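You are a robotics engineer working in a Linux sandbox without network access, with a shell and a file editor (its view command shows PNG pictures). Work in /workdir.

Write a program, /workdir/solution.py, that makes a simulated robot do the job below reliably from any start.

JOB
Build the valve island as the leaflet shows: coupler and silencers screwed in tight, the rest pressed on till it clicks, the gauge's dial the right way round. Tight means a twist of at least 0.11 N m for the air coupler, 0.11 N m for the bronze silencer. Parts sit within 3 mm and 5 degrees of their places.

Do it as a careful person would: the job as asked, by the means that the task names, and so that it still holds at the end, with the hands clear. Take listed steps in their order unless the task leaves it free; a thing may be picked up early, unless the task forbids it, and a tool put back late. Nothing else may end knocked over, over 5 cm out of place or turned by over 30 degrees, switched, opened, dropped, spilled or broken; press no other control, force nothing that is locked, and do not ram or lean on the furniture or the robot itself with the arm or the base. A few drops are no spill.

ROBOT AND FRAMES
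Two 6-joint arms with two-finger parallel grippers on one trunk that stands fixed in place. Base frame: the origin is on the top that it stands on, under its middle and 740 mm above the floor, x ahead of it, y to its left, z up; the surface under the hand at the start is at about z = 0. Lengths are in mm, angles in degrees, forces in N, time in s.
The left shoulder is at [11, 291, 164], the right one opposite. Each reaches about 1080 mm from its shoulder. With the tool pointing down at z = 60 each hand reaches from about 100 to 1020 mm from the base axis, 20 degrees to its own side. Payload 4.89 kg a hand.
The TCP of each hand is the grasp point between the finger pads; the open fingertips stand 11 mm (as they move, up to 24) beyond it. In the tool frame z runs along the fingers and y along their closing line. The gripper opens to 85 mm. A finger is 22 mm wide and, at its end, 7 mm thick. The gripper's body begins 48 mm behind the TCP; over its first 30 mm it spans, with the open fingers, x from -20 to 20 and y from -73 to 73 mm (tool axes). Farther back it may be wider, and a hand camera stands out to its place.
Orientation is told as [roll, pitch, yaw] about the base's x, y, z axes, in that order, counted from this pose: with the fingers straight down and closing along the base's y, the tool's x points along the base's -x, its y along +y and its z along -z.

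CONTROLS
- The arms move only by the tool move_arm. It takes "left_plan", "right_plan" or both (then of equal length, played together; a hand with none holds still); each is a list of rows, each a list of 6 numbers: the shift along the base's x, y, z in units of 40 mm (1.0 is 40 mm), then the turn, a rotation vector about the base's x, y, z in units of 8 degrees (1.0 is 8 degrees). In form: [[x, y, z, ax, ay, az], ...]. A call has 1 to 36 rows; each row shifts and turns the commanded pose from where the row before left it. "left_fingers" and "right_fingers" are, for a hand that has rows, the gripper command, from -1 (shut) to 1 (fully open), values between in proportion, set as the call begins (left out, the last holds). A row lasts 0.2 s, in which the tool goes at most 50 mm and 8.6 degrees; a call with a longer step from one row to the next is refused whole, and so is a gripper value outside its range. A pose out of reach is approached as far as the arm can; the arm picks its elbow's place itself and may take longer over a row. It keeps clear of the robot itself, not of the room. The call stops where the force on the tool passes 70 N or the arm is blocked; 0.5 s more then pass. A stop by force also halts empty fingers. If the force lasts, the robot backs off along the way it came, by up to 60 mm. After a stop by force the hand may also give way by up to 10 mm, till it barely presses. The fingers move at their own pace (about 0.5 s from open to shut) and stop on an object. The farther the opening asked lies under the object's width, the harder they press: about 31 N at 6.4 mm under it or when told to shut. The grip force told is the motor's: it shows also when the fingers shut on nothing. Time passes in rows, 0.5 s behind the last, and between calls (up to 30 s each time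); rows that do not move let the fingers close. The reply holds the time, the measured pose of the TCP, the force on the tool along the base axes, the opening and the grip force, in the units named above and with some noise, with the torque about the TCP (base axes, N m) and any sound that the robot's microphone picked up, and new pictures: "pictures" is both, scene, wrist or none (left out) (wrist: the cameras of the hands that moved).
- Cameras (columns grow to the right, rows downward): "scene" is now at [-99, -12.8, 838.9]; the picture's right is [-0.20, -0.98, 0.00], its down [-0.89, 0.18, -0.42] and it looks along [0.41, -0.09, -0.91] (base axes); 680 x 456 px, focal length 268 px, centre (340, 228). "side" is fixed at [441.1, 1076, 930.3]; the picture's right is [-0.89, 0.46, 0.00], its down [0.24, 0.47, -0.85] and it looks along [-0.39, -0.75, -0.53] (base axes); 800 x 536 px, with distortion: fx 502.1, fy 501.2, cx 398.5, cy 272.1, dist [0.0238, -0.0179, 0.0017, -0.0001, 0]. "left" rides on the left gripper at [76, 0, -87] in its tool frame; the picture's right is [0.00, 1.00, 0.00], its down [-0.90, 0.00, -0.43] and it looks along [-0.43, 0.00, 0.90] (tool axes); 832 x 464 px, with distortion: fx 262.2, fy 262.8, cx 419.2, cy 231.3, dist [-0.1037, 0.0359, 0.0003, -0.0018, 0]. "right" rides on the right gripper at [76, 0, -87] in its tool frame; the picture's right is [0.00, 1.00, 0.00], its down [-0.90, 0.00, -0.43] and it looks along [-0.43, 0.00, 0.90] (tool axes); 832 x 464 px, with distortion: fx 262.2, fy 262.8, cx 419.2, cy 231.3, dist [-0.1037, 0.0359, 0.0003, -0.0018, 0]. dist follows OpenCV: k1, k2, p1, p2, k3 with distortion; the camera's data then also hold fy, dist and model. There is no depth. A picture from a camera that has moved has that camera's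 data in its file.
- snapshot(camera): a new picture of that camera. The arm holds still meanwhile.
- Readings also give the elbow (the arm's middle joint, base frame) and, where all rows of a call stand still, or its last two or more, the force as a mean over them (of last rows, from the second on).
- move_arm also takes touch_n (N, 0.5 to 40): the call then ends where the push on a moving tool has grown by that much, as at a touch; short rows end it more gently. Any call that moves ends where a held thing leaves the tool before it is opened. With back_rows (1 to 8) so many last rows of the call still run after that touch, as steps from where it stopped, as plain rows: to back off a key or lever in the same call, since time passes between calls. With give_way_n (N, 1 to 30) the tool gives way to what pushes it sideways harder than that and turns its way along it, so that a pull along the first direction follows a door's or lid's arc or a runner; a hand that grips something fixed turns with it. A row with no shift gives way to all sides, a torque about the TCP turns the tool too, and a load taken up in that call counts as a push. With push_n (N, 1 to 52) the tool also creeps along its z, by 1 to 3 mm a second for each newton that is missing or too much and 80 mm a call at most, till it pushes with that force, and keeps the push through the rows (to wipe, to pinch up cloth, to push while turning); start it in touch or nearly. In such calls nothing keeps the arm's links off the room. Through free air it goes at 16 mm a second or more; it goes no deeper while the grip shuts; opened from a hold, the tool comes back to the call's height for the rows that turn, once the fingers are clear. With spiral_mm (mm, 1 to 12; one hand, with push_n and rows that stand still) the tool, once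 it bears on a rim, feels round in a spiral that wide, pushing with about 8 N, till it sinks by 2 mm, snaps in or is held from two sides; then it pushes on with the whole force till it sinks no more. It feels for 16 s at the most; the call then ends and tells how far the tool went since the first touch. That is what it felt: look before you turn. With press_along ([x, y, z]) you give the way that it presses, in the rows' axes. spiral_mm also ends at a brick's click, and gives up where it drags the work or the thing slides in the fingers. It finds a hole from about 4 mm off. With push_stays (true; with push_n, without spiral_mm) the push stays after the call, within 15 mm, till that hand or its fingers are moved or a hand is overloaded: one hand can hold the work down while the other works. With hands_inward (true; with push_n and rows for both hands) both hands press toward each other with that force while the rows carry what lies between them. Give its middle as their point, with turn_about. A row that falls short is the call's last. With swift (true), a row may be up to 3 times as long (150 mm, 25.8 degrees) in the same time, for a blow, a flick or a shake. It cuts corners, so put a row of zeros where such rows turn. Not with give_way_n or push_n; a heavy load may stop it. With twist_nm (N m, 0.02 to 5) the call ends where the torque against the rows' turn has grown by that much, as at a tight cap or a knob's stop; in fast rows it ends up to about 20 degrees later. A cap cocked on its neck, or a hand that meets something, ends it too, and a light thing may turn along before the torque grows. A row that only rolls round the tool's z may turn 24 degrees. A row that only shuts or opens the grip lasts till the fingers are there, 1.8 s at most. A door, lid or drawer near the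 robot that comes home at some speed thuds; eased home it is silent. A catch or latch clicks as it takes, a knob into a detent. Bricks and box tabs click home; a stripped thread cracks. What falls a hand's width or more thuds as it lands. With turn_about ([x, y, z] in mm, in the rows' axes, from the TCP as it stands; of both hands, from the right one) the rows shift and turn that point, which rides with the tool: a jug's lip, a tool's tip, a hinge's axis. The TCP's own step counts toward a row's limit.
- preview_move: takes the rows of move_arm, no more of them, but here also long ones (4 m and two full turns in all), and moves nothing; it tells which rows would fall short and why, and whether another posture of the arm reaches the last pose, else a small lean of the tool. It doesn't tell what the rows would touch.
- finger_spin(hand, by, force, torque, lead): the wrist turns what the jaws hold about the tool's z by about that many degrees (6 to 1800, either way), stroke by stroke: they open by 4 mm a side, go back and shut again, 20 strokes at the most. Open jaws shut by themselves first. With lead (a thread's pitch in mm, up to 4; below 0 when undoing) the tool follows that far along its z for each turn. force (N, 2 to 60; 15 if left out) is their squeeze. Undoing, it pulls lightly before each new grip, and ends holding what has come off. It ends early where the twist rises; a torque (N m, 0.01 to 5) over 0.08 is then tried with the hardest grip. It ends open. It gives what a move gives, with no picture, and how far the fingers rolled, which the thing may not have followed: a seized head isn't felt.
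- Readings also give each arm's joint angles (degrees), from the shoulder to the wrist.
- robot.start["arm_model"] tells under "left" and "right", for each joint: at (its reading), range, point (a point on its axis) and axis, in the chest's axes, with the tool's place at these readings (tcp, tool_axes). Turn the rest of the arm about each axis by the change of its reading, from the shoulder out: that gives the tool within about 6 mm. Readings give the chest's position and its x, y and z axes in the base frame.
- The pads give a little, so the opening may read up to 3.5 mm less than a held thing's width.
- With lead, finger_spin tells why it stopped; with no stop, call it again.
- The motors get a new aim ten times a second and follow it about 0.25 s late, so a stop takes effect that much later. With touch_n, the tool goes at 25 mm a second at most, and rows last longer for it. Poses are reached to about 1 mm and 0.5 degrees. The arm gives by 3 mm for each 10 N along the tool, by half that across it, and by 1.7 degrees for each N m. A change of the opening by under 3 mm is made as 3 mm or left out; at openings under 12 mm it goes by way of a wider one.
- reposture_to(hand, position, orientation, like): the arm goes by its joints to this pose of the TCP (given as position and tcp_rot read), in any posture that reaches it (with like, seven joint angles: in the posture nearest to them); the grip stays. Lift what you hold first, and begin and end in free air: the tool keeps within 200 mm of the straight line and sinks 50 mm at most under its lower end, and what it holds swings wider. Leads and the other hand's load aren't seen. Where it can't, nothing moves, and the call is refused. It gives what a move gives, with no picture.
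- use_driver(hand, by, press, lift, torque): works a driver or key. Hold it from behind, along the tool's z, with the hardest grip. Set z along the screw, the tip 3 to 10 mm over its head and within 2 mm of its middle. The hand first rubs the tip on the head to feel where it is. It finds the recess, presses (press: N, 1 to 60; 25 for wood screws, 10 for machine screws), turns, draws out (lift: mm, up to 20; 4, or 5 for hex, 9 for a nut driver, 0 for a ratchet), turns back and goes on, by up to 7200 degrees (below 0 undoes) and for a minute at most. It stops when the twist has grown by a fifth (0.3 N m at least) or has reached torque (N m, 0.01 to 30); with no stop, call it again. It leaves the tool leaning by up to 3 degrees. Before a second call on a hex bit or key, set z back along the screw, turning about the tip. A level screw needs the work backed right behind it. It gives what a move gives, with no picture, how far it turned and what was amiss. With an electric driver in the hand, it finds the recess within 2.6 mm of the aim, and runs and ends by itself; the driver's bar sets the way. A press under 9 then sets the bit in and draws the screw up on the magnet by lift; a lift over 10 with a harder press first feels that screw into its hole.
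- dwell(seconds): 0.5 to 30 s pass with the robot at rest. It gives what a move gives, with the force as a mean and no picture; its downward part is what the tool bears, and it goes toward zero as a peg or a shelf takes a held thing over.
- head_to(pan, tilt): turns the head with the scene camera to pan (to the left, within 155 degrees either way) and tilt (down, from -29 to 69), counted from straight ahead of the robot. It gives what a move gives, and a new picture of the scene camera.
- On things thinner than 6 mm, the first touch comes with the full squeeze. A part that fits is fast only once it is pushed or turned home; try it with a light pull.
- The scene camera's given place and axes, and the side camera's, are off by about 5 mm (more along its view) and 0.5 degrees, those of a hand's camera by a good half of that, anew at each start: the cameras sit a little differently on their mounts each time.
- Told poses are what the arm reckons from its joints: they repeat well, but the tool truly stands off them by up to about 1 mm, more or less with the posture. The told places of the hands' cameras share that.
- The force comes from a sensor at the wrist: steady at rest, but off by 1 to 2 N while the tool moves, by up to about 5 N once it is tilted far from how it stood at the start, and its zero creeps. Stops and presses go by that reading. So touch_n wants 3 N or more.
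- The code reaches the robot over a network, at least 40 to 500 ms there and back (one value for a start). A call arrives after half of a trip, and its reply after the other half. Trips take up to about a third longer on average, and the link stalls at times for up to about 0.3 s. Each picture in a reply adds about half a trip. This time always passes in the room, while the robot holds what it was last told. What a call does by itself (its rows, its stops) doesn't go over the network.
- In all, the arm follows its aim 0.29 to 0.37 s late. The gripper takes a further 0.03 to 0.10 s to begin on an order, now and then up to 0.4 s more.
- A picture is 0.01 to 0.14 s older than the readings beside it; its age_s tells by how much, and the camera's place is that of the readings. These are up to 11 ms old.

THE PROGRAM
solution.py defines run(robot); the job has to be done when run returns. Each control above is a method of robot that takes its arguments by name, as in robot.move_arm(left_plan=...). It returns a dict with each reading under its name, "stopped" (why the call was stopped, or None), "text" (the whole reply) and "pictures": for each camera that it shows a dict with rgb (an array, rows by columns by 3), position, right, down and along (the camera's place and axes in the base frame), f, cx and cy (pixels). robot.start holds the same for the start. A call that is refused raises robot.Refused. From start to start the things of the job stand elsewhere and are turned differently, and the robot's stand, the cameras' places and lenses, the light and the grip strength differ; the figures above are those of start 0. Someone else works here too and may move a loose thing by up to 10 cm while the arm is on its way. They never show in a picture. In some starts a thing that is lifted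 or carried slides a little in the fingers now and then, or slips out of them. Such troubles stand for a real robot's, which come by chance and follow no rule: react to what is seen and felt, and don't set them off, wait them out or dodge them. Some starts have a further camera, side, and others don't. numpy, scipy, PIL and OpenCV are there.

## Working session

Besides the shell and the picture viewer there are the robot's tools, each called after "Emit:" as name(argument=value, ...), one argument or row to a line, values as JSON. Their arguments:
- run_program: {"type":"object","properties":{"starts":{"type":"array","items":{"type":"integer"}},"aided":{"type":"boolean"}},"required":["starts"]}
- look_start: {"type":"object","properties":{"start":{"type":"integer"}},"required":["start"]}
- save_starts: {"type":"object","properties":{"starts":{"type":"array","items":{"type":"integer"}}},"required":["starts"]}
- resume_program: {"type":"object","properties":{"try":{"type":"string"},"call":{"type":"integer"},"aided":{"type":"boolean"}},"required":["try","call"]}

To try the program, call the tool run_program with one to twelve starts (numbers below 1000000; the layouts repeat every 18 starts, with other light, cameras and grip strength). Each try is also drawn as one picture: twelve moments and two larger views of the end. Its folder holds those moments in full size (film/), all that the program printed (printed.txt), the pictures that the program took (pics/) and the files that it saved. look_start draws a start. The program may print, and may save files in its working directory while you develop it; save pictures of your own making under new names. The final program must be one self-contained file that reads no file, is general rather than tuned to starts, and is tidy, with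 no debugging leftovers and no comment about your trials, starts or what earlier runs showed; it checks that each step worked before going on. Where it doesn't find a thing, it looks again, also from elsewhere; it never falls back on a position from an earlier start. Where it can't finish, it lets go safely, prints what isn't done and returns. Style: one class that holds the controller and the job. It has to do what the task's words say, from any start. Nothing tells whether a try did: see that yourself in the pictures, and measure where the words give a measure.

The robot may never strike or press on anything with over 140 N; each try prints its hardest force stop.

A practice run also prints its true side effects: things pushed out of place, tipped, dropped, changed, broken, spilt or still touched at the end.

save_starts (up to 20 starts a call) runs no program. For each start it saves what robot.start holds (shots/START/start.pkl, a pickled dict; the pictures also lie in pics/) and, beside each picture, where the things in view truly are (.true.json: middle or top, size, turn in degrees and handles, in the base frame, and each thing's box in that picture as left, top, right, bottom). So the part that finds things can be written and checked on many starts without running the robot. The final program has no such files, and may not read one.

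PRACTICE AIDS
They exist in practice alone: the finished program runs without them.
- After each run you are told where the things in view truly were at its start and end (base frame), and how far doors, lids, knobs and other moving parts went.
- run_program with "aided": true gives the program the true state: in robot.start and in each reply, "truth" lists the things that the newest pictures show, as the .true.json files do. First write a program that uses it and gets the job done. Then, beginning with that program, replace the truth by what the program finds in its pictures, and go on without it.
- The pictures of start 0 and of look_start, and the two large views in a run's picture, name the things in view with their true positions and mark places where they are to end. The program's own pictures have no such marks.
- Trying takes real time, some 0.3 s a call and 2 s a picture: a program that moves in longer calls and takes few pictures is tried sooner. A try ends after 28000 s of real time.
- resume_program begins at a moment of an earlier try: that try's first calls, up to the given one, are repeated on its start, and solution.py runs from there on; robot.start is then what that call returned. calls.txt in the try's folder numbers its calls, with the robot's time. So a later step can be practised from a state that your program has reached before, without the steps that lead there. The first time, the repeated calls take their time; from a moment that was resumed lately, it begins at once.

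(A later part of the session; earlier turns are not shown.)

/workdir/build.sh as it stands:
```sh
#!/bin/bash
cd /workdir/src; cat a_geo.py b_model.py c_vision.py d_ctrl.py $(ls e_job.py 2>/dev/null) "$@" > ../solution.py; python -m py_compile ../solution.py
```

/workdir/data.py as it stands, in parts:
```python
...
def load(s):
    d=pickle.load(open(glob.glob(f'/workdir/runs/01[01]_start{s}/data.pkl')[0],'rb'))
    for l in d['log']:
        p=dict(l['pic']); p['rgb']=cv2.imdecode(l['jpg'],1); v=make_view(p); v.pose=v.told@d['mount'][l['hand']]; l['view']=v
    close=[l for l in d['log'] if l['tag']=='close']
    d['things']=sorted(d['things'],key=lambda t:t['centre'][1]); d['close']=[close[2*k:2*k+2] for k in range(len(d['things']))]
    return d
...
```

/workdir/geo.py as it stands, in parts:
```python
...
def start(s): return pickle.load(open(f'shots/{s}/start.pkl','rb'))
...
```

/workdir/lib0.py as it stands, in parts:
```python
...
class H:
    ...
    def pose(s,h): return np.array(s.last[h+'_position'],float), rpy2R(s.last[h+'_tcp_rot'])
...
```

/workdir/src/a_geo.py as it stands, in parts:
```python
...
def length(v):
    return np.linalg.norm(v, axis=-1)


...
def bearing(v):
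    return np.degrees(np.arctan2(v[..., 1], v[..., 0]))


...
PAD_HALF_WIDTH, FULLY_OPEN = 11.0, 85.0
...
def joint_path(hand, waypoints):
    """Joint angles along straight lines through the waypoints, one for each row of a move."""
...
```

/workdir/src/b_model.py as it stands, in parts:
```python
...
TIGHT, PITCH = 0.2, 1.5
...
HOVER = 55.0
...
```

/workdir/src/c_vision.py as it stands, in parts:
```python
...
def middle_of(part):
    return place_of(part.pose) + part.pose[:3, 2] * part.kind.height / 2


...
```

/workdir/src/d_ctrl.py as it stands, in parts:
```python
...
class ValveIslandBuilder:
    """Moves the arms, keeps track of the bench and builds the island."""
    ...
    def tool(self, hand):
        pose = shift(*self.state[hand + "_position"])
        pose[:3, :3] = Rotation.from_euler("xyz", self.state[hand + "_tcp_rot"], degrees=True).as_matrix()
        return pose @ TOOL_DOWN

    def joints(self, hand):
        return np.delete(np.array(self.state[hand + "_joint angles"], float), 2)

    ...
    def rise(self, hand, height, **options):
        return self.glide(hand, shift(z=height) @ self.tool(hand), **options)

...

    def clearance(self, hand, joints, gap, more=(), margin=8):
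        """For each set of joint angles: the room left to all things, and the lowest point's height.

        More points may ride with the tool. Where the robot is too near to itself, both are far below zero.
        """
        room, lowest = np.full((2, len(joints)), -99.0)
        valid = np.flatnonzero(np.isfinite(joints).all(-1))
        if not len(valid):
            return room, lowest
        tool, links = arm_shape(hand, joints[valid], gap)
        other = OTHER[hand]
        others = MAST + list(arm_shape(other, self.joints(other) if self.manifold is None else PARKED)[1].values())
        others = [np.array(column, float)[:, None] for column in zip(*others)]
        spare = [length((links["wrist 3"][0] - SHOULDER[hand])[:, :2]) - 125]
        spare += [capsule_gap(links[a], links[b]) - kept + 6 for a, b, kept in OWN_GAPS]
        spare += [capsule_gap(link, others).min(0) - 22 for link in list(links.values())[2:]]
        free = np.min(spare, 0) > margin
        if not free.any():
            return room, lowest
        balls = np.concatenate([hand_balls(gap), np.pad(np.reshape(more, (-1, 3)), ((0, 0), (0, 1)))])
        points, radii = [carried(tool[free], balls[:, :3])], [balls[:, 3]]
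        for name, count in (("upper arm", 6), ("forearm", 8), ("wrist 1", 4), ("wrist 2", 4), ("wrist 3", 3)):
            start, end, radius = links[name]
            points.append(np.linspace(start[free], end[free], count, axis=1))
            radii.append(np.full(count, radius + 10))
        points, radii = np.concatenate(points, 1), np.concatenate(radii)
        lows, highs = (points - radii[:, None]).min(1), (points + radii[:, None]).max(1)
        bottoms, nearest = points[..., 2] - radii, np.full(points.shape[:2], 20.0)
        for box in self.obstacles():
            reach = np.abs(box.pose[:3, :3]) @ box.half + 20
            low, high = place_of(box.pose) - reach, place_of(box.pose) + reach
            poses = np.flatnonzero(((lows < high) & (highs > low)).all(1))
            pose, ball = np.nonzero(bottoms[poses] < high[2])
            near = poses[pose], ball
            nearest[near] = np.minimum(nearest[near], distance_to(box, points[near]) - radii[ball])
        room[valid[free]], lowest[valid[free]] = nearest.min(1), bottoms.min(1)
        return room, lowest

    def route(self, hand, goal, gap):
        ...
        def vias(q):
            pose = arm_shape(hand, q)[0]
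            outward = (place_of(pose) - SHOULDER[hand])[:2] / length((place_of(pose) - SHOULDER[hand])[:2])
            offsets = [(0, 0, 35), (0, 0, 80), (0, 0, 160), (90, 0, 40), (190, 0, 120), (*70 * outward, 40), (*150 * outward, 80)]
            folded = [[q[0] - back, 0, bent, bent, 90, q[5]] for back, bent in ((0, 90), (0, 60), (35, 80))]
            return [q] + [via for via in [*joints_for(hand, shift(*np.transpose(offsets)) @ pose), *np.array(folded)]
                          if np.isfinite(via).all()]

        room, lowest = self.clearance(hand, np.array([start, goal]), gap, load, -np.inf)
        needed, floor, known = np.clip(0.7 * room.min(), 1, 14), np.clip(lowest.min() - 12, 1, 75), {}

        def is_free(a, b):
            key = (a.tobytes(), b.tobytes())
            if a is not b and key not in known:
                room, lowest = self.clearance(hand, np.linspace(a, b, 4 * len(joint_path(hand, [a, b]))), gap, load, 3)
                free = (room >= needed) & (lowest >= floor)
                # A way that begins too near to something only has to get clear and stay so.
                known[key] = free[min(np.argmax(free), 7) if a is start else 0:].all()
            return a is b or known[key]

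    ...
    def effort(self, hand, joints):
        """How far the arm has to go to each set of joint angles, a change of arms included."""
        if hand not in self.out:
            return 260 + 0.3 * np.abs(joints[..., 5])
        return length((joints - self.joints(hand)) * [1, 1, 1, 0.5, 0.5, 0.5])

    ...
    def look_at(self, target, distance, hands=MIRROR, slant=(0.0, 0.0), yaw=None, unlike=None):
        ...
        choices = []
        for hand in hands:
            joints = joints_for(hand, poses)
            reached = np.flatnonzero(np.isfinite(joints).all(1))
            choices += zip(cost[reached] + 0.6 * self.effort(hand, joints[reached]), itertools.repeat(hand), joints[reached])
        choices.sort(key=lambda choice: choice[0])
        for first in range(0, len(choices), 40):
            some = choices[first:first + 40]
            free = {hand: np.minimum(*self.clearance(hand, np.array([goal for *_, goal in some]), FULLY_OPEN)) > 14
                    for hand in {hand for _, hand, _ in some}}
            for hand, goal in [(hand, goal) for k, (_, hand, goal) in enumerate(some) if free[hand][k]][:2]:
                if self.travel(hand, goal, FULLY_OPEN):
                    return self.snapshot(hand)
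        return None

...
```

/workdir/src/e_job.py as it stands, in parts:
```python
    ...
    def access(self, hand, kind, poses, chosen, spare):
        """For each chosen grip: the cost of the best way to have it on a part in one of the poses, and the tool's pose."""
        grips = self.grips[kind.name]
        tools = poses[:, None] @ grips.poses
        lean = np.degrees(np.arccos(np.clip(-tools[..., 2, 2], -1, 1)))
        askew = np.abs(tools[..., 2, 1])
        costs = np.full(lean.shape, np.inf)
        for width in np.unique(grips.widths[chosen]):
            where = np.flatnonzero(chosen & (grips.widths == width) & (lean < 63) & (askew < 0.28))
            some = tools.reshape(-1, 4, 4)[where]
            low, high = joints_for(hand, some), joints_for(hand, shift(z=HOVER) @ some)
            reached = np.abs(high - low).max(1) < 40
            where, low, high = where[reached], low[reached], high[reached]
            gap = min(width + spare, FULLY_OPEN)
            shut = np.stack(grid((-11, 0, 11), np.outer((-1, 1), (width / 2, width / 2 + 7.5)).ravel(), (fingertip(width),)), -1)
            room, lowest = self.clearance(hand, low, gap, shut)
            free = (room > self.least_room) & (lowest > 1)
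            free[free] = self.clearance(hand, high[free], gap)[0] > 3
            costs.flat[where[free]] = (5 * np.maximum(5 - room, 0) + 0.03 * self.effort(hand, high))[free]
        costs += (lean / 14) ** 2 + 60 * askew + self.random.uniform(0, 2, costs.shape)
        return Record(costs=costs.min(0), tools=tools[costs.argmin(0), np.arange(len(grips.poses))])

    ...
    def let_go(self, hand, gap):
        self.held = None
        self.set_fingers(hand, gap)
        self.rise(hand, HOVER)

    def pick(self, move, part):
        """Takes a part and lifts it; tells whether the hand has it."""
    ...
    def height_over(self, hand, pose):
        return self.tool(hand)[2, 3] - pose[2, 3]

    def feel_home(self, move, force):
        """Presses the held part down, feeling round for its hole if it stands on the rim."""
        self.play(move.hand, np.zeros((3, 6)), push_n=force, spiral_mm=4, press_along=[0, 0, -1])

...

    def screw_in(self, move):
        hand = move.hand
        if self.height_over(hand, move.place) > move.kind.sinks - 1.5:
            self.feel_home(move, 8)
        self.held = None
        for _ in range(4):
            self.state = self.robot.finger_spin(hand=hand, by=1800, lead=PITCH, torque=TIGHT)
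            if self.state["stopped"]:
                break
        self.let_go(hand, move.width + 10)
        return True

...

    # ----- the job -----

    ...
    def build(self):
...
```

```bash
cd /workdir; cat src/c_vision.py; cat src/x_survey.py; cat ts.py; ls
```

```text
# ---------------------------------------------------------------------------------------------
# Pictures
# ---------------------------------------------------------------------------------------------

# A hand camera's rows above this one are free of the fingers.
FREE_ROWS = 245


def make_view(picture):
    """A picture freed of its distortion, with the camera's told pose."""
    lens = np.array([[picture["f"], 0, picture["cx"]], [0, picture.get("fy", picture["f"]), picture["cy"]], [0, 0, 1]])
    rgb = np.ascontiguousarray(picture["rgb"])
    maps = cv2.initUndistortRectifyMap(lens, np.array(picture.get("dist", np.zeros(5)), float), None, lens,
                                       rgb.shape[1::-1], cv2.CV_32FC1)
    rgb = cv2.remap(rgb, *maps, cv2.INTER_CUBIC, borderMode=cv2.BORDER_REPLICATE)
    pose = from_axes(picture["right"], picture["down"], picture["along"], picture["position"])
    return Record(rgb=rgb, grey=rgb.astype(np.float32).mean(-1), lens=lens, told=pose, pose=pose)


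def pixels(view, points):
    """Columns and rows at which points show."""
    seen = (points - place_of(view.pose)) @ view.pose[:3, :3]
    return seen[..., :2] / np.maximum(seen[..., 2:], 1) * view.lens.diagonal()[:2] + view.lens[:2, 2]


def sample(view, image, points):
    """Values of an image of a view at a table of points; zero outside the picture."""
    return cv2.remap(image, pixels(view, points).astype(np.float32), None, cv2.INTER_LINEAR)


def plane(low, high, height, step):
    """A table of points on a level plane; x grows with the row and y with the column."""
    x, y = np.meshgrid(np.arange(low[0], high[0], step), np.arange(low[1], high[1], step), indexing="ij")
    return np.stack([x, y, np.full_like(x, height)], -1)


def match_manifold(view, low, high, yaws, step):
    """Best match of the manifold's bright top and dark gaskets in a region: (likeness, pose)."""
    table = plane(np.asarray(low) - 200.0, np.asarray(high) + 200.0, MANIFOLD_TOP, step)
    seen = np.log(sample(view, view.grey, table) + 30)
    patch = plane((-195.0, -195.0), (195.0, 195.0), MANIFOLD_TOP, step)
    best = (-1.0, None)
    for yaw in yaws:
        points = carried(turn("z", -yaw), patch)
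        bright = (distance_to(MANIFOLD, points) <= 0) & (np.min([distance_to(g, points) for g in GASKETS], 0) > 0)
        near = distance_to(MANIFOLD, points) < 18
        template = np.where(near, bright - bright[near].mean(), 0).astype(np.float32)
        mean, square = (cv2.matchTemplate(a, near.astype(np.float32), cv2.TM_CCORR) / near.sum()
                        for a in (seen, seen * seen))
        spread = np.sqrt(np.maximum(square - mean * mean, 0.01) * near.sum()) * np.linalg.norm(template)
        likeness = cv2.matchTemplate(seen, template, cv2.TM_CCORR) / spread
        row, column = np.unravel_index(likeness.argmax(), likeness.shape)
        if likeness.max() > best[0]:
            best = (likeness.max(), shift(*(table[row, column] - patch[0, 0])) @ turn("z", yaw))
    return best


def match_leaflet(view, around, spread):
    """Best match of a leaflet's bright face near a pose: (contrast, middle of its front edge)."""
    up, along = np.linspace(15, LEAFLET_FACE - 15, 8), np.linspace(-0.47, 0.47, 12) * LEAFLET_WIDTH

    def outline(out):
        sides = [grid((0,), along, (-out, -out, LEAFLET_FACE + out)),
                 grid((0,), (-LEAFLET_WIDTH / 2 - out, LEAFLET_WIDTH / 2 + out), up)]
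        return carried(turn("y", LEAFLET_LEAN), np.concatenate([np.stack(side, -1) for side in sides]))

    shade = np.log(view.grey + 20)
    for margin, (wide, yaw) in ((12, (spread, 15)), (7, (16, 4)), (4, (5, 1.5))):
        steps = np.linspace(-1, 1, 25 if wide == spread else 9)
        x, y, angle = grid(steps * wide, steps * wide, np.linspace(-yaw, yaw, 9))
        poses = around @ shift(x, y) @ turn("z", angle)
        inside, outside = (sample(view, shade, carried(poses, outline(out))) for out in (-margin, margin))
        contrast = np.where(outside > 0, np.clip(inside - outside, -0.8, 0.8), 0).mean(-1)
        around = poses[contrast.argmax()]
    return contrast.max(), around


def leaflet_solids(front):
    """The face of a standing leaflet and the room behind it."""
    half = LEAFLET_WIDTH / 2 + 5
    return [solid(front @ turn("y", LEAFLET_LEAN), (-4, -half, -100), (175, half, LEAFLET_FACE + 5))]


def find_port(view, middle, radius):
    """Column and row of the middle of a dark port that shows near a point, or None."""
    angle = np.linspace(0, 2 * np.pi, 40, endpoint=False)
    rays = np.stack([np.cos(angle), np.sin(angle), 0 * angle], -1)
    for reach in (3.5, 1.5, 1.5):
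        radii = np.arange(radius - reach, radius + reach, 0.1)
        where = pixels(view, middle + rays[:, None] * radii[:, None])
        if where.min() < 3 or (where + 4 > view.grey.shape[::-1]).any():
            return None
        rise = np.gradient(map_coordinates(view.grey, [where[..., 1], where[..., 0]], prefilter=False), axis=1)
        rim = middle[:2] + rays[:, :2] * radii[rise.argmax(1), None]
        fit = least_squares(lambda c: length(rim - c[:2]) - c[2], [*middle[:2], radius], loss="cauchy", f_scale=0.25)
        middle = np.append(fit.x[:2], middle[2])
    if np.mean(np.abs(fit.fun) < 0.4) < 0.75 or abs(fit.x[2] - radius) > 1:
        return None
    return pixels(view, middle)


def rays_meet(box, origin, rays):
    """Which of the rays from a point pass through a box before they reach the bench."""
    start = ((origin - place_of(box.pose)) @ box.pose[:3, :3]).astype(np.float32)
    near, far = 0, np.float32(origin[2]) / np.maximum(-rays[..., 2], 1e-3)
    for axis in range(3):
        way = rays @ box.pose[:3, axis].astype(np.float32) + np.float32(1e-9)
        a, b = (-box.half[axis] - start[axis]) / way, (box.half[axis] - start[axis]) / way
        near, far = np.maximum(near, np.minimum(a, b)), np.minimum(far, np.maximum(a, b))
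    return near < far


def read_colours(view, manifold, screens, links):
    """Gives a view of a hand's camera its votes: for each colour and pixel, from -1 (not so) to 1.

    Colours are judged against the mat's. Pixels that show the robot or one of the screens don't vote,
    and the fixture's own greys and blacks count for nothing.
    """
    rows, columns = np.mgrid[:FREE_ROWS, :view.rgb.shape[1]]
    rays = np.stack([columns, rows, np.ones_like(rows)], -1) @ (view.pose[:3, :3] @ inverse(view.lens)).T
    rays, origin = rays.astype(np.float32), place_of(view.pose)
    ground = origin + rays[::8, ::8] * (origin[2] / np.maximum(-rays[::8, ::8, 2:], 0.05))
    hidden = distance_to(placed(manifold, BENCH), ground) > 0
    for link in links:
        hidden |= capsule_gap((origin, ground, 0), link) < 14
    hidden = cv2.resize(hidden.astype(np.uint8), rays.shape[1::-1], interpolation=cv2.INTER_NEAREST) > 0
    hidden |= np.any([rays_meet(box, origin, rays) for box in screens], 0)
    fixture = np.any([rays_meet(placed(manifold, box), origin, rays) for box in [MANIFOLD, RACK] + FOOT], 0)
    fixture = cv2.dilate(fixture.astype(np.uint8), np.ones((3, 3))) > 0

    logs = np.log(cv2.GaussianBlur(view.rgb[:FREE_ROWS].astype(np.float32), (0, 0), 0.7) + 6)
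    greenish = (logs[..., 1] > logs[..., 0] + 0.03) & (logs[..., 1] > logs[..., 2] + 0.03)
    mat = greenish & ~fixture & ~hidden
    logs -= np.median(logs[mat] if mat.sum() > 2000 else logs.reshape(-1, 3), 0)
    red, blue, light = logs[..., 0] - logs[..., 1], logs[..., 2] - logs[..., 1], logs.mean(-1)

    def above(value, limit, soft):
        return np.clip((value - limit) / (2 * soft) + 0.5, 0, 1)

    bright = np.maximum(light, 0)
    share = np.zeros((8,) + light.shape, np.float32)
    share[BLUE] = above(blue - 0.7 * np.maximum(red, 0), 0.27, 0.1)
    share[GREEN] = above(0.35 * bright - red - blue, 0.36, 0.1) * above(-red, 0.03, 0.05) * above(-blue, 0, 0.05)
    share[ORANGE] = above(red + 0.25 * blue, 0.56, 0.08)
    share[BRONZE] = above(-blue, 0.14, 0.08) * above(red, 0.16, 0.08) * (1 - share[ORANGE])
    neutral = above(red + 0.1 * bright, 0.17, 0.06) * np.clip(1 - share.sum(0), 0, 1)
    share[GREY] = neutral * above(light, -0.75, 0.3)
    share[BLACK] = np.maximum(neutral * above(-light, 0.1, 0.4), above(-light, 1.2, 0.3))
    share[DULL] = np.maximum(neutral, above(-light, 0.7, 0.2) * (1 - share[BRONZE:].max(0)))
    metal = cv2.medianBlur(np.clip(60 * light + 60, 0, 255).astype(np.uint8), int(20000 / origin[2]) | 1) / 60 - 1
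    share[WHITE] = neutral * np.where(fixture, above(light - metal, 0.15, 0.08), above(light, 0.4, 0.2))
    view.votes = np.where(fixture, 1.3 * share - 0.3, 2 * share - 1)
    for colour, most in ((GREY, 0), (BLACK, 0), (DULL, 0), (WHITE, 0.3)):
        view.votes[colour][fixture] = (0.3 + most) * share[colour][fixture] - 0.3
    view.votes[:, hidden] = 0
    view.open, view.fixture, view.redness, view.light = ~hidden, fixture, red, light


def placed(pose, box):
    return Record(pose=pose @ box.pose, half=box.half)


def shows(view, point):
    """Whether a point, with some room round it, lies in the voting part of a view."""
    where = np.round(pixels(view, point + [[0, 0, 0], [14, 14, 15], [14, -14, 15], [-14, 14, 15], [-14, -14, 15]]))
    return (where >= 0).all() and (where < view.open.shape[::-1]).all() and view.open[int(where[0, 1]), int(where[0, 0])]


def part_pose(kind, state):
    """A part's pose from the place of its middle, its yaw, its tilt and its roll."""
    pose = np.eye(4)
    pose[:3, :3] = Rotation.from_euler("ZYZ", state[3:], degrees=True).as_matrix()
    pose[:3, 3] = state[:3] - pose[:3, 2] * kind.height / 2
    return pose


def cut_out(view, point, kind, size=160):
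    """The votes round a part's place as a small view of their own."""
    around = pixels(view, point + (0.8 * kind.height + 14) * np.concatenate([np.eye(3), -np.eye(3)]))
    middle = pixels(view, point)
    zoom = size / 2 / np.abs(around - middle).max()
    warp = np.column_stack([zoom * np.eye(2), size / 2 - zoom * middle])
    return Record(pose=view.pose, lens=np.vstack([warp, [0, 0, 1]]) @ view.lens, weight=1 / zoom ** 2,
                  votes=[cv2.warpAffine(votes, warp, (size, size)) for votes in view.votes],
                  seen=cv2.warpAffine(view.open.astype(np.float32), warp, (size, size)),
                  open=cv2.warpAffine((view.open & ~view.fixture).astype(np.float32), warp, (size, size)))


def outlines(view, kind, pose):
    """A part's pieces as seen in a view, nearest first, each with the mask of the pixels that show it."""
    eye = (place_of(view.pose) - place_of(pose)) @ pose[:3, 2]
    free = np.ones(view.open.shape, np.uint8)
    for piece in sorted(kind.pieces, key=lambda piece: max(piece.low[2] - eye, eye - piece.high[2])):
        hull = cv2.convexHull(np.round(16 * pixels(view, carried(pose, piece.points))).astype(np.int32))
        left = cv2.fillConvexPoly(free.copy(), hull, 0, shift=4)
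        yield piece, free - left
        free = left


def support(views, kind, pose):
    """The sum of the votes for a part at a pose, in pixels."""
    return sum(view.weight * cv2.mean(view.votes[piece.colour], mask)[0] * cv2.countNonZero(mask)
               for view in views for piece, mask in outlines(view, kind, pose))


def refine(views, kind, state, free, stride=2.5):
    """Adjusts the free numbers of a part's state to the votes: (support, state)."""
    steps = np.diag(stride * np.array([1, 1, 1, 3, 3, 3]))[list(free)]
    fit = minimize(lambda x: -support(views, kind, part_pose(kind, state + x @ steps)), np.zeros(len(steps)),
                   method="Nelder-Mead", options={"xatol": 0.04, "fatol": np.inf, "maxfev": 50 * len(steps),
                                                  "initial_simplex": np.vstack([np.eye(len(steps)), [-0.4] * len(steps)])})
    return -fit.fun, state + fit.x @ steps


def find_needle(views, pose):
    """Which way the red needle of an upright gauge points, and how clearly all the views show it."""
    dial = place_of(pose) + GAUGE.height * UP + np.linspace(4, 11, 8)[:, None, None] * turn("z", np.arange(360))[:, :3, 0]
    redness = np.array([sample(view, view.redness, dial).mean(0) for view in views])
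    redness = (redness - np.median(redness, 1, keepdims=True)).min(0)
    near = redness.argmax() + np.arange(-20, 21)
    weights = np.maximum(redness[near % 360] - redness.max() / 3, 0)
    bright = min(np.mean(sample(view, view.light, dial) > 0.3) for view in views) > 0.7
    return np.average(near, weights=weights + 1e-9), bright * (redness.max() - np.quantile(redness, 0.88))


def likeness(views, kind, pose):
    """How well a pose explains the views, up to 1: its own pixels agree, and those round it don't."""
    if kind is GAUGE and pose[2, 2] > 0.99:
        return min(4.5 * find_needle(views, pose)[1], 1)
    votes, area, whole_area, key_votes, key_area, around = 0.0, 1e-9, 0.0, 0.0, 1e-9, []
    colour = kind.pieces[kind.key].colour
    for view in (cut_out(view, carried(pose, [[0, 0, kind.height / 2]])[0], kind) for view in views):
        masks = list(outlines(view, kind, pose))
        for piece, mask in masks:
            counted = (view.open if piece.colour < BRONZE else view.seen)[mask > 0].sum() * view.weight
            given = view.votes[piece.colour][mask > 0].sum() * view.weight
            votes, area = votes + given, area + counted
            if piece.colour == colour:
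                key_votes, key_area = key_votes + given, key_area + counted
        whole = sum(mask for _, mask in masks)
        whole_area += cv2.countNonZero(whole) * view.weight
        ring = cv2.dilate(whole, np.ones((25, 25))) - cv2.dilate(whole, np.ones((11, 11)))
        around.append(cv2.mean(np.maximum(view.votes[colour], 0), ring)[0])
    return min(votes / max(area, 0.4 * whole_area), key_votes / key_area + 0.15, 1.1 - 1.5 * min(around))


def blank(views, kind, pose):
    """Takes the pixels that show a known part out of the vote."""
    for view in views:
        whole = sum(mask for _, mask in outlines(view, kind, pose))
        view.votes[:, cv2.dilate(whole, np.ones((3, 3))) > 0] = -0.2


def hints(view, kind, manifold):
    """Starting states for each patch of a kind's key colour in a view, in every way that it may rest."""
    key, origin = kind.pieces[kind.key], place_of(view.pose)
    size = np.sort(key.high - key.low)[1] * view.lens[0, 0] / origin[2]
    patches = cv2.GaussianBlur(np.maximum(view.votes[key.colour], 0), (0, 0), size / 3.5)
    peaks = patches >= np.maximum(cv2.dilate(patches, np.ones((int(size) | 1,) * 2)), 0.15 if kind is FITTING else 0.35)
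    states = np.array([[0, 0, height, yaw, tilt, roll] for tilt, roll, height in kind.rests
                       for yaw in ((0,) if kind.round and not tilt else range(0, 360, 20))], float)
    marks = np.concatenate([carried(part_pose(kind, state), kind.marks) for state in states])
    states = np.repeat(states, len(kind.marks), 0)
    for row, column in np.argwhere(peaks):
        ray = view.pose[:3, :3] @ inverse(view.lens) @ [column, row, 1]
        levels = [2 * box.half[2] for box in (MANIFOLD, RACK)
                  if distance_to(placed(manifold, box), origin + ray * (2 * box.half[2] + 10 - origin[2]) / ray[2]) < 12]
        for level in [0] + levels:
            moved = origin + ray * (marks[:, 2:] + level - origin[2]) / ray[2] - marks
            yield states + np.pad(moved, ((0, 0), (0, 3)))


def make_part(kind, pose, **more):
    return Record(kind=kind, pose=pose, solids=[solid(pose, piece.low, piece.high) for piece in kind.pieces], **more)


def middle_of(part):
    return place_of(part.pose) + part.pose[:3, 2] * part.kind.height / 2


def find_parts(views, manifold, wanted=lambda point: True, least=0.3):
    """The loose parts that the views show, each as a record of kind, pose, likeness and viewing distance."""
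    found, fixture = [], [placed(manifold, box) for box in [MANIFOLD, RACK] + FOOT]
    holes = carried(manifold, RACK_HOLES)
    for kind in KINDS:
        groups = [(length(states[0, :3] - place_of(view.pose)), states)
                  for view in views for states in hints(view, kind, manifold)]
        groups = [states for _, states in sorted(groups, key=lambda group: group[0])]
        if kind.round:
            groups += [np.array([[*hole + (kind.height / 2 - kind.sinks) * UP, 0, 0, 0]]) for hole in holes]
        taken, fits, tried = [box for part in found for box in part.solids], [], []
        for states in groups:
            point = states[:, :3].mean(0)
            seeing = sorted((view for view in views if shows(view, point)),
                            key=lambda view: length(point - place_of(view.pose)))[:3]
            known = len(states) > 1 and any(length(point - other) < 7 for other in tried)
            if seeing and wanted(point) and not known and all(distance_to(box, point) > 2 for box in taken):
                tried.append(point)
                fits += fit_part(seeing, kind, states, fixture + taken)
        for part in sorted(fits, key=lambda part: -part.score):
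            on_a_hole = kind.round and length(holes - place_of(part.pose)).min() < 4.5
            if not on_a_hole and all(distance_to(box, middle_of(part)) > 2 for other in found for box in other.solids):
                part.likeness = likeness(part.views, kind, part.pose)
                if part.likeness > least:
                    blank(views, kind, part.pose)
                    found.append(part)
    return found


def fit_part(views, kind, states, others):
    """The part that the best starting states lead to, in a list that is empty if the views don't bear it out."""
    cuts = [cut_out(view, states[:, :3].mean(0), kind) for view in views]
    scores = np.array([support(cuts[:1], kind, part_pose(kind, state)) for state in states])
    area = sum(cv2.countNonZero(mask) for _, mask in outlines(cuts[0], kind, part_pose(kind, states[scores.argmax()])))
    seeds = []
    for state in states[np.argsort(-scores)][np.sort(-scores) < -max(scores.max() - 0.3 * area * cuts[0].weight,
                                                                     -0.15 * area * cuts[0].weight)]:
        if all((np.abs((state - seed + 180) % 360 - 180)[3:] > (70, 1, 1)).any() for seed in seeds):
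            seeds.append(state)
    fits = [refine(cuts, kind, seed, (0, 1) if kind.round and not seed[4] else (0, 1, 3)) for seed in seeds[:4]]
    # A valve on its end is rare, and needs better support to be believed.
    score, state = max(fits, key=lambda fit: fit[0] * (0.85 if fit[1][4] and not kind.round and fit[1][5] % 180 == 0 else 1),
                       default=(0, None))
    if not fits or likeness(views, kind, part_pose(kind, state)) < 0.1:
        return []
    points = carried(part_pose(kind, state), np.concatenate([piece.points for piece in kind.pieces]))
    if len(states) == 1:
        if length(state[:2] - states[0, :2]) > 3:
            return []
    elif len(views) > 1 and kind is not GAUGE and min(distance_to(box, points).min() for box in others) < 3:
        # What touches something else may lean on it.
        free = range(5 if kind.round else 6)
        starts = [seed + [0, 0, 3, 0, lean, 0] for _, seed in fits if seed[4] for lean in (-30, 10)] + [state]
        leaning = max((refine(cuts, kind, start, free, 3) for start in starts), key=lambda fit: fit[0])
        leaning = refine(cuts, kind, leaning[1], free)
        if leaning[0] > 1.02 * score and (np.abs(leaning[1] - state)[4:] > 6).any():
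            score, state = leaning
    if kind is GAUGE and not state[4]:
        state[3] = find_needle(views, part_pose(kind, state))[0] - NEEDLE_BEARING
    distances = length(state[:3] - np.array([place_of(view.pose) for view in views]))
    return [make_part(kind, part_pose(kind, state), views=views, score=score / (distances ** -2).sum())]

def run(robot):
    import sys; sys.stdout=open("out.txt","w",buffering=1)
    import pickle,time
    np.set_printoptions(suppress=True,precision=2)
    b=ValveIslandBuilder(robot); log=[]
    snap=b.snapshot
    def logged(hand):
        r=robot.snapshot(camera=hand); p=r['pictures'][hand]
        v=make_view(p); v.pose=v.told@b.mount[hand]
        log.append(dict(hand=hand,pic={k:p[k] for k in p if k!='rgb'},jpg=cv2.imencode('.png',p['rgb'])[1],truth=r.get('truth'),joints={h:b.joints(h) for h in MIRROR},tag=tag[0],pan=b.state['head pan, tilt'][0]))
        return v
    b.snapshot=logged; tag=['cal']
    print('park',b.clear_the_view(),b.state['time_s'])
    print('fixture',b.find_fixture(),b.manifold[:2,3],b.leaflet[:2,3],b.state['time_s'])
    man={}
    for hand in ('left','right'):
        tag[0]='cal'
        print('cal',b.calibrate(hand),b.state['time_s'],time.process_time()); man[hand]=b.manifold
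        tag[0]='survey'
        ys=(400,135) if hand=='left' else (-135,-400)
        for k,y in enumerate(ys):
            for x in (-210,0,190)[::1 if k else -1]:
                t=carried(b.manifold,[[x,y,0]])[0]
                v=b.look_at(t,310,[hand]) or (b.look_at(t,310) if hand=='right' else None)
                print('survey',x,y,None if v is None else (v.pose[:3,3],b.out),b.state['time_s'],b.state['stopped'])
    tag[0]='close'
    things={}
    for l in log:
        for t in l['truth']: things[tuple(t['centre'])]=t
    things=[t for t in things.values() if any(n in t['name'] for n in('coupler','silencer','fitting','gauge','solenoid'))]
    for t in sorted(things,key=lambda t:t['centre'][1]):
        for slant in ((0,0),(-24,0)):
            v=b.look_at(np.array(t['centre'])*[1,1,0],175,slant=slant)
            print('close',t['name'],t['centre'],None if v is None else (v.pose[:3,3],b.out),b.state['time_s'],b.state['stopped'])
    pickle.dump(dict(log=log,mount=b.mount,man=man,leaflet=b.leaflet,things=things),open('data.pkl','wb'))
    print('cpu',time.process_time())
from tp import *
def spare(h,q,gap=20):
    tool,links=arm_shape(h,q,gap); sp={'w3':length((links["wrist 3"][0] - SHOULDER[h])[:, :2]) - 125}
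    for a,c,k in OWN_GAPS: sp[a+'/'+c]=capsule_gap(links[a],links[c])-k+6
    for i,o in enumerate(MAST):
        for n in list(links)[2:]: sp['mast%d/'%i+n]=capsule_gap(links[n],o)-22
    return list(sp),np.array(list(sp.values()))
if __name__=='__main__':
  for man in ((260,-240),(260,-440),(260,-40)):
    for kind,x,y in STEPS[:3]:
        for h in MIRROR:
            T=shift(man[0]+x,man[1]+y,25+HOVER*np.array([0,1]))[:,None]@turn('z',np.arange(0,360,15))@TOOL_DOWN; q=joints_for(h,T); ok=np.isfinite(q).all((0,2))
            if not ok.any(): print(man,kind.name,x,y,h,'no ik'); continue
            n,A=spare(h,q[:,ok].reshape(-1,6)); A=A.reshape(len(n),2,-1).min(1); m=A.min(0); print(man,kind.name,x,y,h,q[0,ok][0][:5],'best %.0f %s worst %.0f %s'%(m.max(),n[A[:,m.argmax()].argmin()],m.min(),n[A[:,m.argmin()].argmin()]),(m>8).sum(),ok.sum())
__pycache__
ba0.py
build.sh
cams3.pkl
data.py
ex1.py
fails
geo.py
inv.pkl
kin0.py
lib0.py
lib1.py
m2.py
meas.py
mkinv.py
mock.py
o1.txt
o2.txt
pics
r4.sh
r8.sh
rp.sh
runs
selffit.py
selffit2.py
sheet.py
shots
solution.py
src
start0
t1.py
t2.py
t3.py
t4.py
t5.py
t6.py
t7.py
t8.py
tp.py
tq.py
tr.py
ts.py
v
```

```bash
cd /workdir; python - <<'E'
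import pickle,glob
s=pickle.load(open(sorted(glob.glob('shots/*/start.pkl'))[0],'rb'))
for h in ('right',):
    m=s['arm_model'][h]
    for k,v in (m.items() if isinstance(m,dict) else enumerate(m)): print(k,v)
E
cat tp.py; cat rp.sh; cat mock.py; ls runs | tail; python ts.py
```

```text
at [-13.04, -10.15, 0.0, 109.45, 99.34, 90.18, -13.14]
range [[-170.0, 170.0], [-95.0, 112.0], [0.0, 0.0], [2.0, 164.0], [-66.0, 273.0], [-170.0, 170.0], [-175.0, 175.0]]
point [[60.0, -420.0, 0.0], [91.1, -285.6, 0.0], [91.1, -285.6, 0.0], [-11.4, -396.3, 418.4], [365.5, -483.6, 355.1], [394.2, -359.9, 355.0], [491.6, -382.8, 255.1]]
axis [[0.0, 0.0, 1.0], [0.2257, 0.9742, 0.0], [0.0, 0.0, 0.0], [0.2257, 0.9742, 0.0], [-0.2257, -0.9742, 0.0], [-0.9742, 0.2257, -0.0008], [0.0, -0.0032, -1.0]]
slides [False, False, False, False, False, False, False]
tcp [491.6, -383.2, 113.1]
tool_axes [[-1.0, -0.0016, 0.0], [-0.0016, 1.0, -0.0032], [0.0, -0.0032, -1.0]]
for f in 'src/a_geo src/b_model src/c_vision'.split(): exec(open(f'{f}.py').read())
exec(open('src/d_ctrl.py').read()+open('src/e_job.py').read()); exec(open('mock.py').read())
import time,sys,pickle
np.set_printoptions(suppress=True,precision=0,linewidth=200)
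def setup(s):
    m=Mock(s); b=ValveIslandBuilder(m); b.clear_the_view()
    L=[x for x in geo.truth(s) if x['name']=='leaflet'][0]
    b.manifold=shift(*MAN[s]); b.leaflet=inverse(b.manifold)@shift(*L['centre'][:2])@turn('z',L['yaw']+90)@shift(-96); b.furnish()
    b.manifold_for={h:b.manifold for h in MIRROR}; return m,b
FAILS=[]
_route=ValveIslandBuilder.route
def route(self,hand,goal,gap):
    w=_route(self,hand,goal,gap)
    if w is None: pickle.dump(dict(hand=hand,goal=goal,gap=gap,state=self.state,held=self.held,loose=self.loose,fitted=self.fitted,furn=self.furniture,man=self.manifold),open('fails/%d.pkl'%(time.time()*1000),'wb'))
    return w
ValveIslandBuilder.route=route
def job(b,m,verbose=True):
    bad=0; out=[]
    for kind,x,y in STEPS:
        home=shift(x,y,36-kind.sinks); txt=kind.name[:3]
        for k in range(4):
            parts=[p for p in b.loose if p.kind is kind]
            if not parts: txt+=' none'; break
            p=max(parts,key=lambda p:p.pose[2,2]) if k==0 else parts[-1]; t=time.time(); mv=b.plan(p,home); dt=time.time()-t
            if mv is None:
                mv,o=b.plan_clearing(p,home)
                if mv: txt+=' CLEAR'; b.forget([o]); b.loose.insert(0,make_part(o.kind,mv.place@inverse(mv.grip))); mv=b.plan(p,home)
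            while mv is None and b.least_room>-2: b.least_room-=1; txt+=' DARE'; mv=b.plan(p,home)
            b.least_room=LEAST_ROOM
            if mv is None: txt+=' NOPLAN %s tilt %.0f (%.0fs)'%(middle_of(p),np.degrees(np.arccos(p.pose[2,2])),dt); bad+=1; b.forget([p]); break
            lean=lambda T:np.degrees(np.arccos(np.clip(-T[2,2],-1,1)))
            txt+=' %s%.0f>%.0f%s'%(mv.hand[0],lean(mv.pick),lean(mv.place),'!' if mv.gap-mv.width<10 else '')+(' c%.0f'%mv.cost if mv.cost>90 else '')+(' (%.0fs)'%dt if dt>3 else '')
            ok=b.come_over(mv.hand,mv.pick,mv.gap); b.forget([p]); b.held=mv; b.holds=lambda:True
            ok2=b.come_over(mv.hand,mv.place); b.held=None
            if not(ok and ok2): txt+=' NOROUTE%d%d'%(ok,ok2); bad+=1
            if mv.final: b.fitted.append(make_part(kind,b.manifold@home)); break
            b.loose.append(make_part(kind,mv.place@inverse(mv.grip)))
        out.append(txt)
    return bad,out
if __name__=='__main__':
  INV=pickle.load(open('inv.pkl','rb'))
  for s in map(int,sys.argv[1:]):
    t=time.time(); m,b=setup(s); b.loose=[make_part([k for k in KINDS if k.name==n][0],P) for n,P in INV[s]]
    bad,out=job(b,m); print(s,'bad',bad,'cpu %.0f'%(time.time()-t),' | '.join(out),flush=True)
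(python tp.py 0 1 2 4 5 6 7 8 > o1.txt 2>&1 & python tp.py 9 10 11 12 13 14 15 17 > o2.txt 2>&1; wait); cat o1.txt o2.txt | python -c "
import sys
for l in sys.stdin:
    p=l.strip().split(' | '); print(' | '.join([p[0]]+[q for q in p[1:] if 'NO' in q or 'DARE' in q or 'CLEAR' in q or q.count('>')>3]))"
import geo,copy
class Mock:
    class Refused(Exception): pass
    def __init__(s,n):
        s.start=geo.start(n); s.st={k:v for k,v in s.start.items() if k not in('pictures','text','arm_model')}; s.short=0
        s.T={h:arm_shape(h,np.delete(s.start[h+'_joint angles'],2))[0] for h in MIRROR}
    def move_arm(s,**k):
        s.st={a:b for a,b in s.st.items() if 'reach' not in a}; s.st['stopped']=None
        for h in MIRROR:
            if h+'_plan' not in k: continue
            assert 1<=len(k[h+'_plan'])<=36
            for r in k[h+'_plan']:
                d=np.array(r[:3])*40; w=np.array(r[3:])*8; assert length(d)<=50 and length(w)<=8.6,(d,w)
                T=s.T[h].copy(); T[:3,3]+=d; T[:3,:3]=Rotation.from_rotvec(w,degrees=True).as_matrix()@T[:3,:3]
                s.T[h]=T; s.st['time_s']+=0.2
            lo,hi=JOINT_LOW.copy(),JOINT_HIGH.copy(); JOINT_LOW[:]-=2; JOINT_HIGH[:]+=2
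            q=joints_for(h,s.T[h]); JOINT_LOW[:]=lo; JOINT_HIGH[:]=hi
            if np.isnan(q).any(): s.st['out of reach']=1; s.short+=1; print('SHORT',h,s.T[h][:3,3]); continue
            s.st[h+'_joint angles']=list(np.insert(q,2,0)); s.st[h+'_position']=list(s.T[h][:3,3])
            s.st[h+'_tcp_rot']=list(Rotation.from_matrix((s.T[h]@TOOL_DOWN)[:3,:3]).as_euler('xyz',degrees=True))
            if h+'_fingers' in k: s.st[h+'_finger_gap']=(k[h+'_fingers']+1)*42.5
        s.st['time_s']+=0.9
        return dict(s.st)
MAN={0:(310,-90),1:(310,10),2:(310,10),3:(310,10),4:(310,-90),5:(310,10),6:(260,-40),7:(260,-240),8:(310,-90),9:(310,10),10:(310,-90),11:(260,-440),12:(260,-440),13:(310,10),14:(310,-90),15:(310,-90),16:(310,10),17:(310,-90)}
011_start12
011_start13
011_start14
011_start15
011_start2
011_start4
011_start6
011_start7
011_start8
011_start9
(260, -240) coupler -34 148 right [ 42.   2. 143. 145.  90.] best 102 upper arm/wrist 2 worst 45 mast1/camera 23 23
(260, -240) coupler -34 148 left [ 58.  22. 116. 138.  90.] best 98 mast2/wrist 2 worst 45 mast1/camera 23 23
(260, -240) silencer -32 -148 right no ik
(260, -240) silencer -32 -148 left [ 69.  55.  56. 111.  90.] best 3 mast2/elbow worst 3 mast2/elbow 0 22
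(260, -240) silencer 34 -148 right no ik
(260, -240) silencer 34 -148 left [ 65.  58.  51. 109.  90.] best 28 mast2/elbow worst 28 mast2/elbow 23 23
(260, -440) coupler -34 148 right no ik
(260, -440) coupler -34 148 left [ 66.  43.  80. 122.  90.] best 38 mast2/elbow worst 38 mast2/elbow 22 22
(260, -440) silencer -32 -148 right no ik
(260, -440) silencer -32 -148 left no ik
(260, -440) silencer 34 -148 right [-63. -11. 154. 143.  90.] best 36 upper arm/wrist 2 worst 36 upper arm/wrist 2 23 23
(260, -440) silencer 34 -148 left no ik
(260, -40) coupler -34 148 right [ 59.  24. 113. 137.  90.] best 100 mast2/wrist 2 worst 52 mast1/camera 23 23
(260, -40) coupler -34 148 left [ 40.   0. 145. 145.  90.] best 90 upper arm/wrist 2 worst 52 mast1/camera 22 22
(260, -40) silencer -32 -148 right [ 26. -11. 154. 143.  90.] best 34 upper arm/wrist 2 worst 34 upper arm/wrist 2 23 23
(260, -40) silencer -32 -148 left [ 62.  32. 100. 131.  90.] best 81 mast2/elbow worst 81 mast2/elbow 23 23
(260, -40) silencer 34 -148 right [ 21.  -3. 148. 145.  90.] best 70 upper arm/wrist 2 worst 70 upper arm/wrist 2 22 22
(260, -40) silencer 34 -148 left [ 57.  34.  96. 130.  90.] best 91 mast2/elbow worst 91 mast2/elbow 23 23
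```

```bash
cd /workdir; python - <<'E'
import re
p='src/d_ctrl.py'; s=open(p).read()
s=s.replace('''    def clearance(self, hand, joints, gap, more=(), margin=8):
        """For each set of joint angles: the room left to all things, and the lowest point's height.

        More points may ride with the tool. Where the robot is too near to itself, both are far below zero.
        """
        room, lowest = np.full((2, len(joints)), -99.0)
        valid = np.flatnonzero(np.isfinite(joints).all(-1))
        if not len(valid):
            return room, lowest
''','''    def clearance(self, hand, joints, gap, more=()):
        """For each set of joint angles: the room left to all things, the lowest point's height, and
        what is to spare before the robot is too near to itself. More points may ride with the tool.
        """
        room, lowest, to_spare = np.full((3, len(joints)), -99.0)
        valid = np.flatnonzero(np.isfinite(joints).all(-1))
        if not len(valid):
            return room, lowest, to_spare
''')
s=s.replace('''        free = np.min(spare, 0) > margin
        if not free.any():
            return room, lowest
''','''        to_spare[valid] = np.min(spare, 0)
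        free = to_spare[valid] > -10
        if not free.any():
            return room, lowest, to_spare
''')
s=s.replace('''bottoms.min(1)
        return room, lowest
''','''bottoms.min(1)
        return room, lowest, to_spare
''')
s=s.replace('''        room, lowest = self.clearance(hand, np.array([start, goal]), gap, load, -np.inf)
        needed, floor, known = np.clip(0.7 * room.min(), 1, 14), np.clip(lowest.min() - 12, 1, 75), {}
''','''        room, lowest, to_spare = np.min(self.clearance(hand, np.array([start, goal]), gap, load), 1)
        needed, known = [[np.clip(0.7 * room, 1, 14)], [np.clip(lowest - 12, 1, 75)], [np.clip(to_spare - 3, -5, 3)]], {}
''')
s=s.replace('''                room, lowest = self.clearance(hand, np.linspace(a, b, 4 * len(joint_path(hand, [a, b]))), gap, load, 3)
                free = (room >= needed) & (lowest >= floor)
''','''                joints = np.linspace(a, b, 4 * len(joint_path(hand, [a, b])))
                free = (np.array(self.clearance(hand, joints, gap, load)) >= needed).all(0)
''')
s=s.replace('''np.minimum(*self.clearance(hand, np.array([goal for *_, goal in some]), FULLY_OPEN)) > 14''','''np.min(self.clearance(hand, np.array([goal for *_, goal in some]), FULLY_OPEN), 0) > 14''')
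open(p,'w').write(s)
p='src/e_job.py'; s=open(p).read()
s=s.replace('''            room, lowest = self.clearance(hand, low, gap, shut)
            free = (room > self.least_room) & (lowest > 1)
            free[free] = self.clearance(hand, high[free], gap)[0] > 3
            costs.flat[where[free]] = (5 * np.maximum(5 - room, 0) + 0.03 * self.effort(hand, high))[free]
''','''            room, lowest, to_spare = self.clearance(hand, low, gap, shut)
            free = (room > self.least_room) & (lowest > 1) & (to_spare > 0)
            room_above, _, to_spare_above = self.clearance(hand, high[free], gap)
            to_spare[free] = np.minimum(to_spare[free], to_spare_above)
            free[free] = (room_above > 3) & (to_spare_above > 0)
            cost = 5 * np.maximum(5 - room, 0) + 5 * np.maximum(12 - to_spare, 0) + 0.03 * self.effort(hand, high)
            costs.flat[where[free]] = cost[free]
''')
a=s.index('    def screw_in'); b=s.index('    # ----- the job -----')
s=s[:a]+'''    def ease_off(self, hand):
        """Takes the push off the tool."""
        for _ in range(3):
            push = self.state[hand + "_wrist_force"][2]
            if push < 3:
                break
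            self.rise(hand, 0.3 * push)

    def resists(self, hand):
        """Whether the held part stays in its place under a light pull."""
        before = self.tool(hand)
        self.rise(hand, 4, stride=1, touch_n=4)
        return bool(self.state["stopped"]) and self.height_over(hand, before) < 1.5

    def screw_in(self, move):
        hand = move.hand
        if self.height_over(hand, move.place) > move.kind.sinks - 1.5:
            self.feel_home(move, 8)
            self.ease_off(hand)
        self.held = None
        for _ in range(4):
            self.state = self.robot.finger_spin(hand=hand, by=1800, lead=PITCH, torque=TIGHT)
            if self.state["stopped"]:
                break
        self.let_go(hand, move.width + 10)
        return True

    def press_in(self, move):
        hand = move.hand
        for force in (30, 42):
            self.feel_home(move, force)
            self.ease_off(hand)
            if self.resists(hand):
                self.let_go(hand, move.width + 8)
                return True
        self.rise(hand, HOVER)
        return False

'''+s[b:]
open(p,'w').write(s)
E
cat > src/x_log.py <<'E'

import sys,time,pickle,os
np.set_printoptions(suppress=True,precision=1,linewidth=200)
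class Logged:
    def __init__(s,robot):
        s.r=robot; s.start=robot.start; s.Refused=robot.Refused; s.n=0; s.truth=[]; s.pics=[]; s.t=0
    def __getattr__(s,name):
        f=getattr(s.r,name)
        def call(**k):
            r=f(**k); s.n+=1; s.t=r.get('time_s',s.t)
            if name=='snapshot':
                s.truth=r.get('truth') or []; print('    #%d snap'%s.n); return r
            h=k.get('hand') or ('left' if 'left_plan' in k else 'right')
            pl=np.array(k.get(h+'_plan',[[0]*6]))
            opt={a:(round(b,2) if isinstance(b,float) else b) for a,b in k.items() if 'plan' not in a and a!='hand'}
            known=('time_s','stopped','text','pictures','truth','chest position','chest axes','head pan, tilt')
            extra={a:b for a,b in r.items() if a not in known and not a.startswith(('left_','right_'))}
            print('    #%d %.0f %s %s n%d d%s %s -> p%s r%s F%s g%.1f %s %s'%(s.n,r['time_s'],name[:4],h[0],len(pl),40*pl.sum(0)[:3],opt or '',np.array(r[h+'_position']),np.array(r[h+'_tcp_rot']),np.array(r[h+'_wrist_force']),r[h+'_finger_gap'],r['stopped'] or '',extra or ''))
            return r
        return call
def tilt(T): return np.degrees(np.arccos(np.clip(T[2,2],-1,1)))
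def show(x):
    if isinstance(x,Record) and hasattr(x,'pick'): return '[%s %s w%.0f gap%.0f cost%.0f pick%s lean%.0f place%s lean%.0f grip%s %s]'%(x.kind.name,x.hand,x.width,x.gap,x.cost,x.pick[:3,3],180-tilt(x.pick),x.place[:3,3],180-tilt(x.place),x.grip[:3,3],'FINAL' if x.final else '')
    if isinstance(x,Record) and hasattr(x,'solids'): return '<%s %s t%.0f y%.0f L%.2f>'%(x.kind.name,middle_of(x),tilt(x.pose),bearing(x.pose[:3,0]),getattr(x,'likeness',9))
    if isinstance(x,Record) and hasattr(x,'pieces'): return x.name
    if isinstance(x,(list,tuple)): return ' '.join(map(show,x))
    if isinstance(x,np.ndarray) and x.shape==(4,4): return str(x[:3,3])
    return str(x)
def instrument(b,L):
    def wrap(name,args=False):
        f=getattr(b,name)
        def g(*a,**k):
            t=time.process_time()
            if args: print('%.0f > %s %s'%(L.t,name,show(a)))
            r=f(*a,**k)
            if name=='route':
                if r is None: print('%.0f NOROUTE %s %s -> %s'%(L.t,a[0],b.joints(a[0]),a[1]))
                return r
            print('%.0f %s = %s (cpu %.1f, #%d)'%(L.t,name,show(r),time.process_time()-t,L.n))
            if name=='inspect':
                for p in r:
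                    c=[t for t in L.truth if length(np.array(t['centre'])-middle_of(p))<15]
                    print('      truth',p.kind.name,[(t['name'],middle_of(p)-t['centre']) for t in c] if L.truth else '')
            return r
        setattr(b,name,g)
    for n in 'clear_the_view find_fixture calibrate survey plan plan_clearing pick put_down fit recover route choose resists'.split(): wrap(n)
    for n in 'inspect do_step'.split(): wrap(n,True)
def logged(robot):
    sys.stdout=open("out.txt","w",buffering=1)
    L=Logged(robot); b=ValveIslandBuilder(L); instrument(b,L); return b,L
def run(robot):
    b,L=logged(robot)
    b.build()
    print('END',L.t,'cpu',time.process_time(),'fitted',len(b.fitted))
E
./build.sh x_log.py && python tp.py 6 7 9 11 | cut -c1-600
```

```text
6 bad 0 cpu 34 cou r30>60 c104 l0>0 | sil r7>7 c93 r37>52 r0>0 | sil l45>45 l0>0 | ora r38>52 r0>0 | blu r15>15 | gre r37>52 r0>0 | blu r52>38 r0>0 | gre r0>0 c113 r30>60 r0>0 | fit r45>45 r0>0 | fit r37>52 r0>0 | fit r0>0 (7s) r30>60 r0>0 | fit l30>30 c142 r30>60 r8>8 | fit l45>45 l0>0 | gau l0>0
7 bad 0 cpu 36 cou l30>60 c94 l0>0 | sil r37>52 c102 l0>0 | sil r45>45 r0>0 | ora r45>45 r0>0 | blu r0>0 r37>52 r0>0 | gre r37>52 r0>0 | blu r8>8 r45>45 r0>0 | gre r37>52 r0>0 | fit r60>30 r0>0 | fit r0>0 (4s) r30>60 r0>0 | fit r38>52 r0>0 | fit r0>0 c105 (5s) r30>60 r8>8 | fit r0>0 c130 r45>45 r15>15 | gau r0>0
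9 bad 0 cpu 36 cou l15>15 c129 l45>45 l0>0 | sil r15>0 c145 r45>45 r0>0 | sil r0>0 r38>52 r0>0 | ora none | blu r0>0 | gre l45>45 r15>15 | blu r30>60 r0>0 | gre r15>15 c94 l45>45 l0>0 | fit l30>60 c128 l0>0 | fit l37>52 l0>0 | fit l0>0 (3s) l45>45 l0>0 | fit l8>8 l45>45 l0>0 | fit l8>8 (7s) l45>45 l0>0 | gau l0>0
11 bad 0 cpu 21 cou r52>38 c96 l0>0 | sil r52>38 r0>0 | sil r45>45! r0>0 | ora r0>0 r45>45 r8>8 | blu r15>15 | gre r37>52 r15>15 | blu l45>45 l15>15 | gre l45>45! c108 r0>0 | fit r45>45 r15>15 | fit r8>8 c114 r30>60 c90 r15>15 | fit r38>52 c128 r15>15 | fit r37>52 r15>15 | fit r0>0 r30>60 r8>8 | gau r0>0
```

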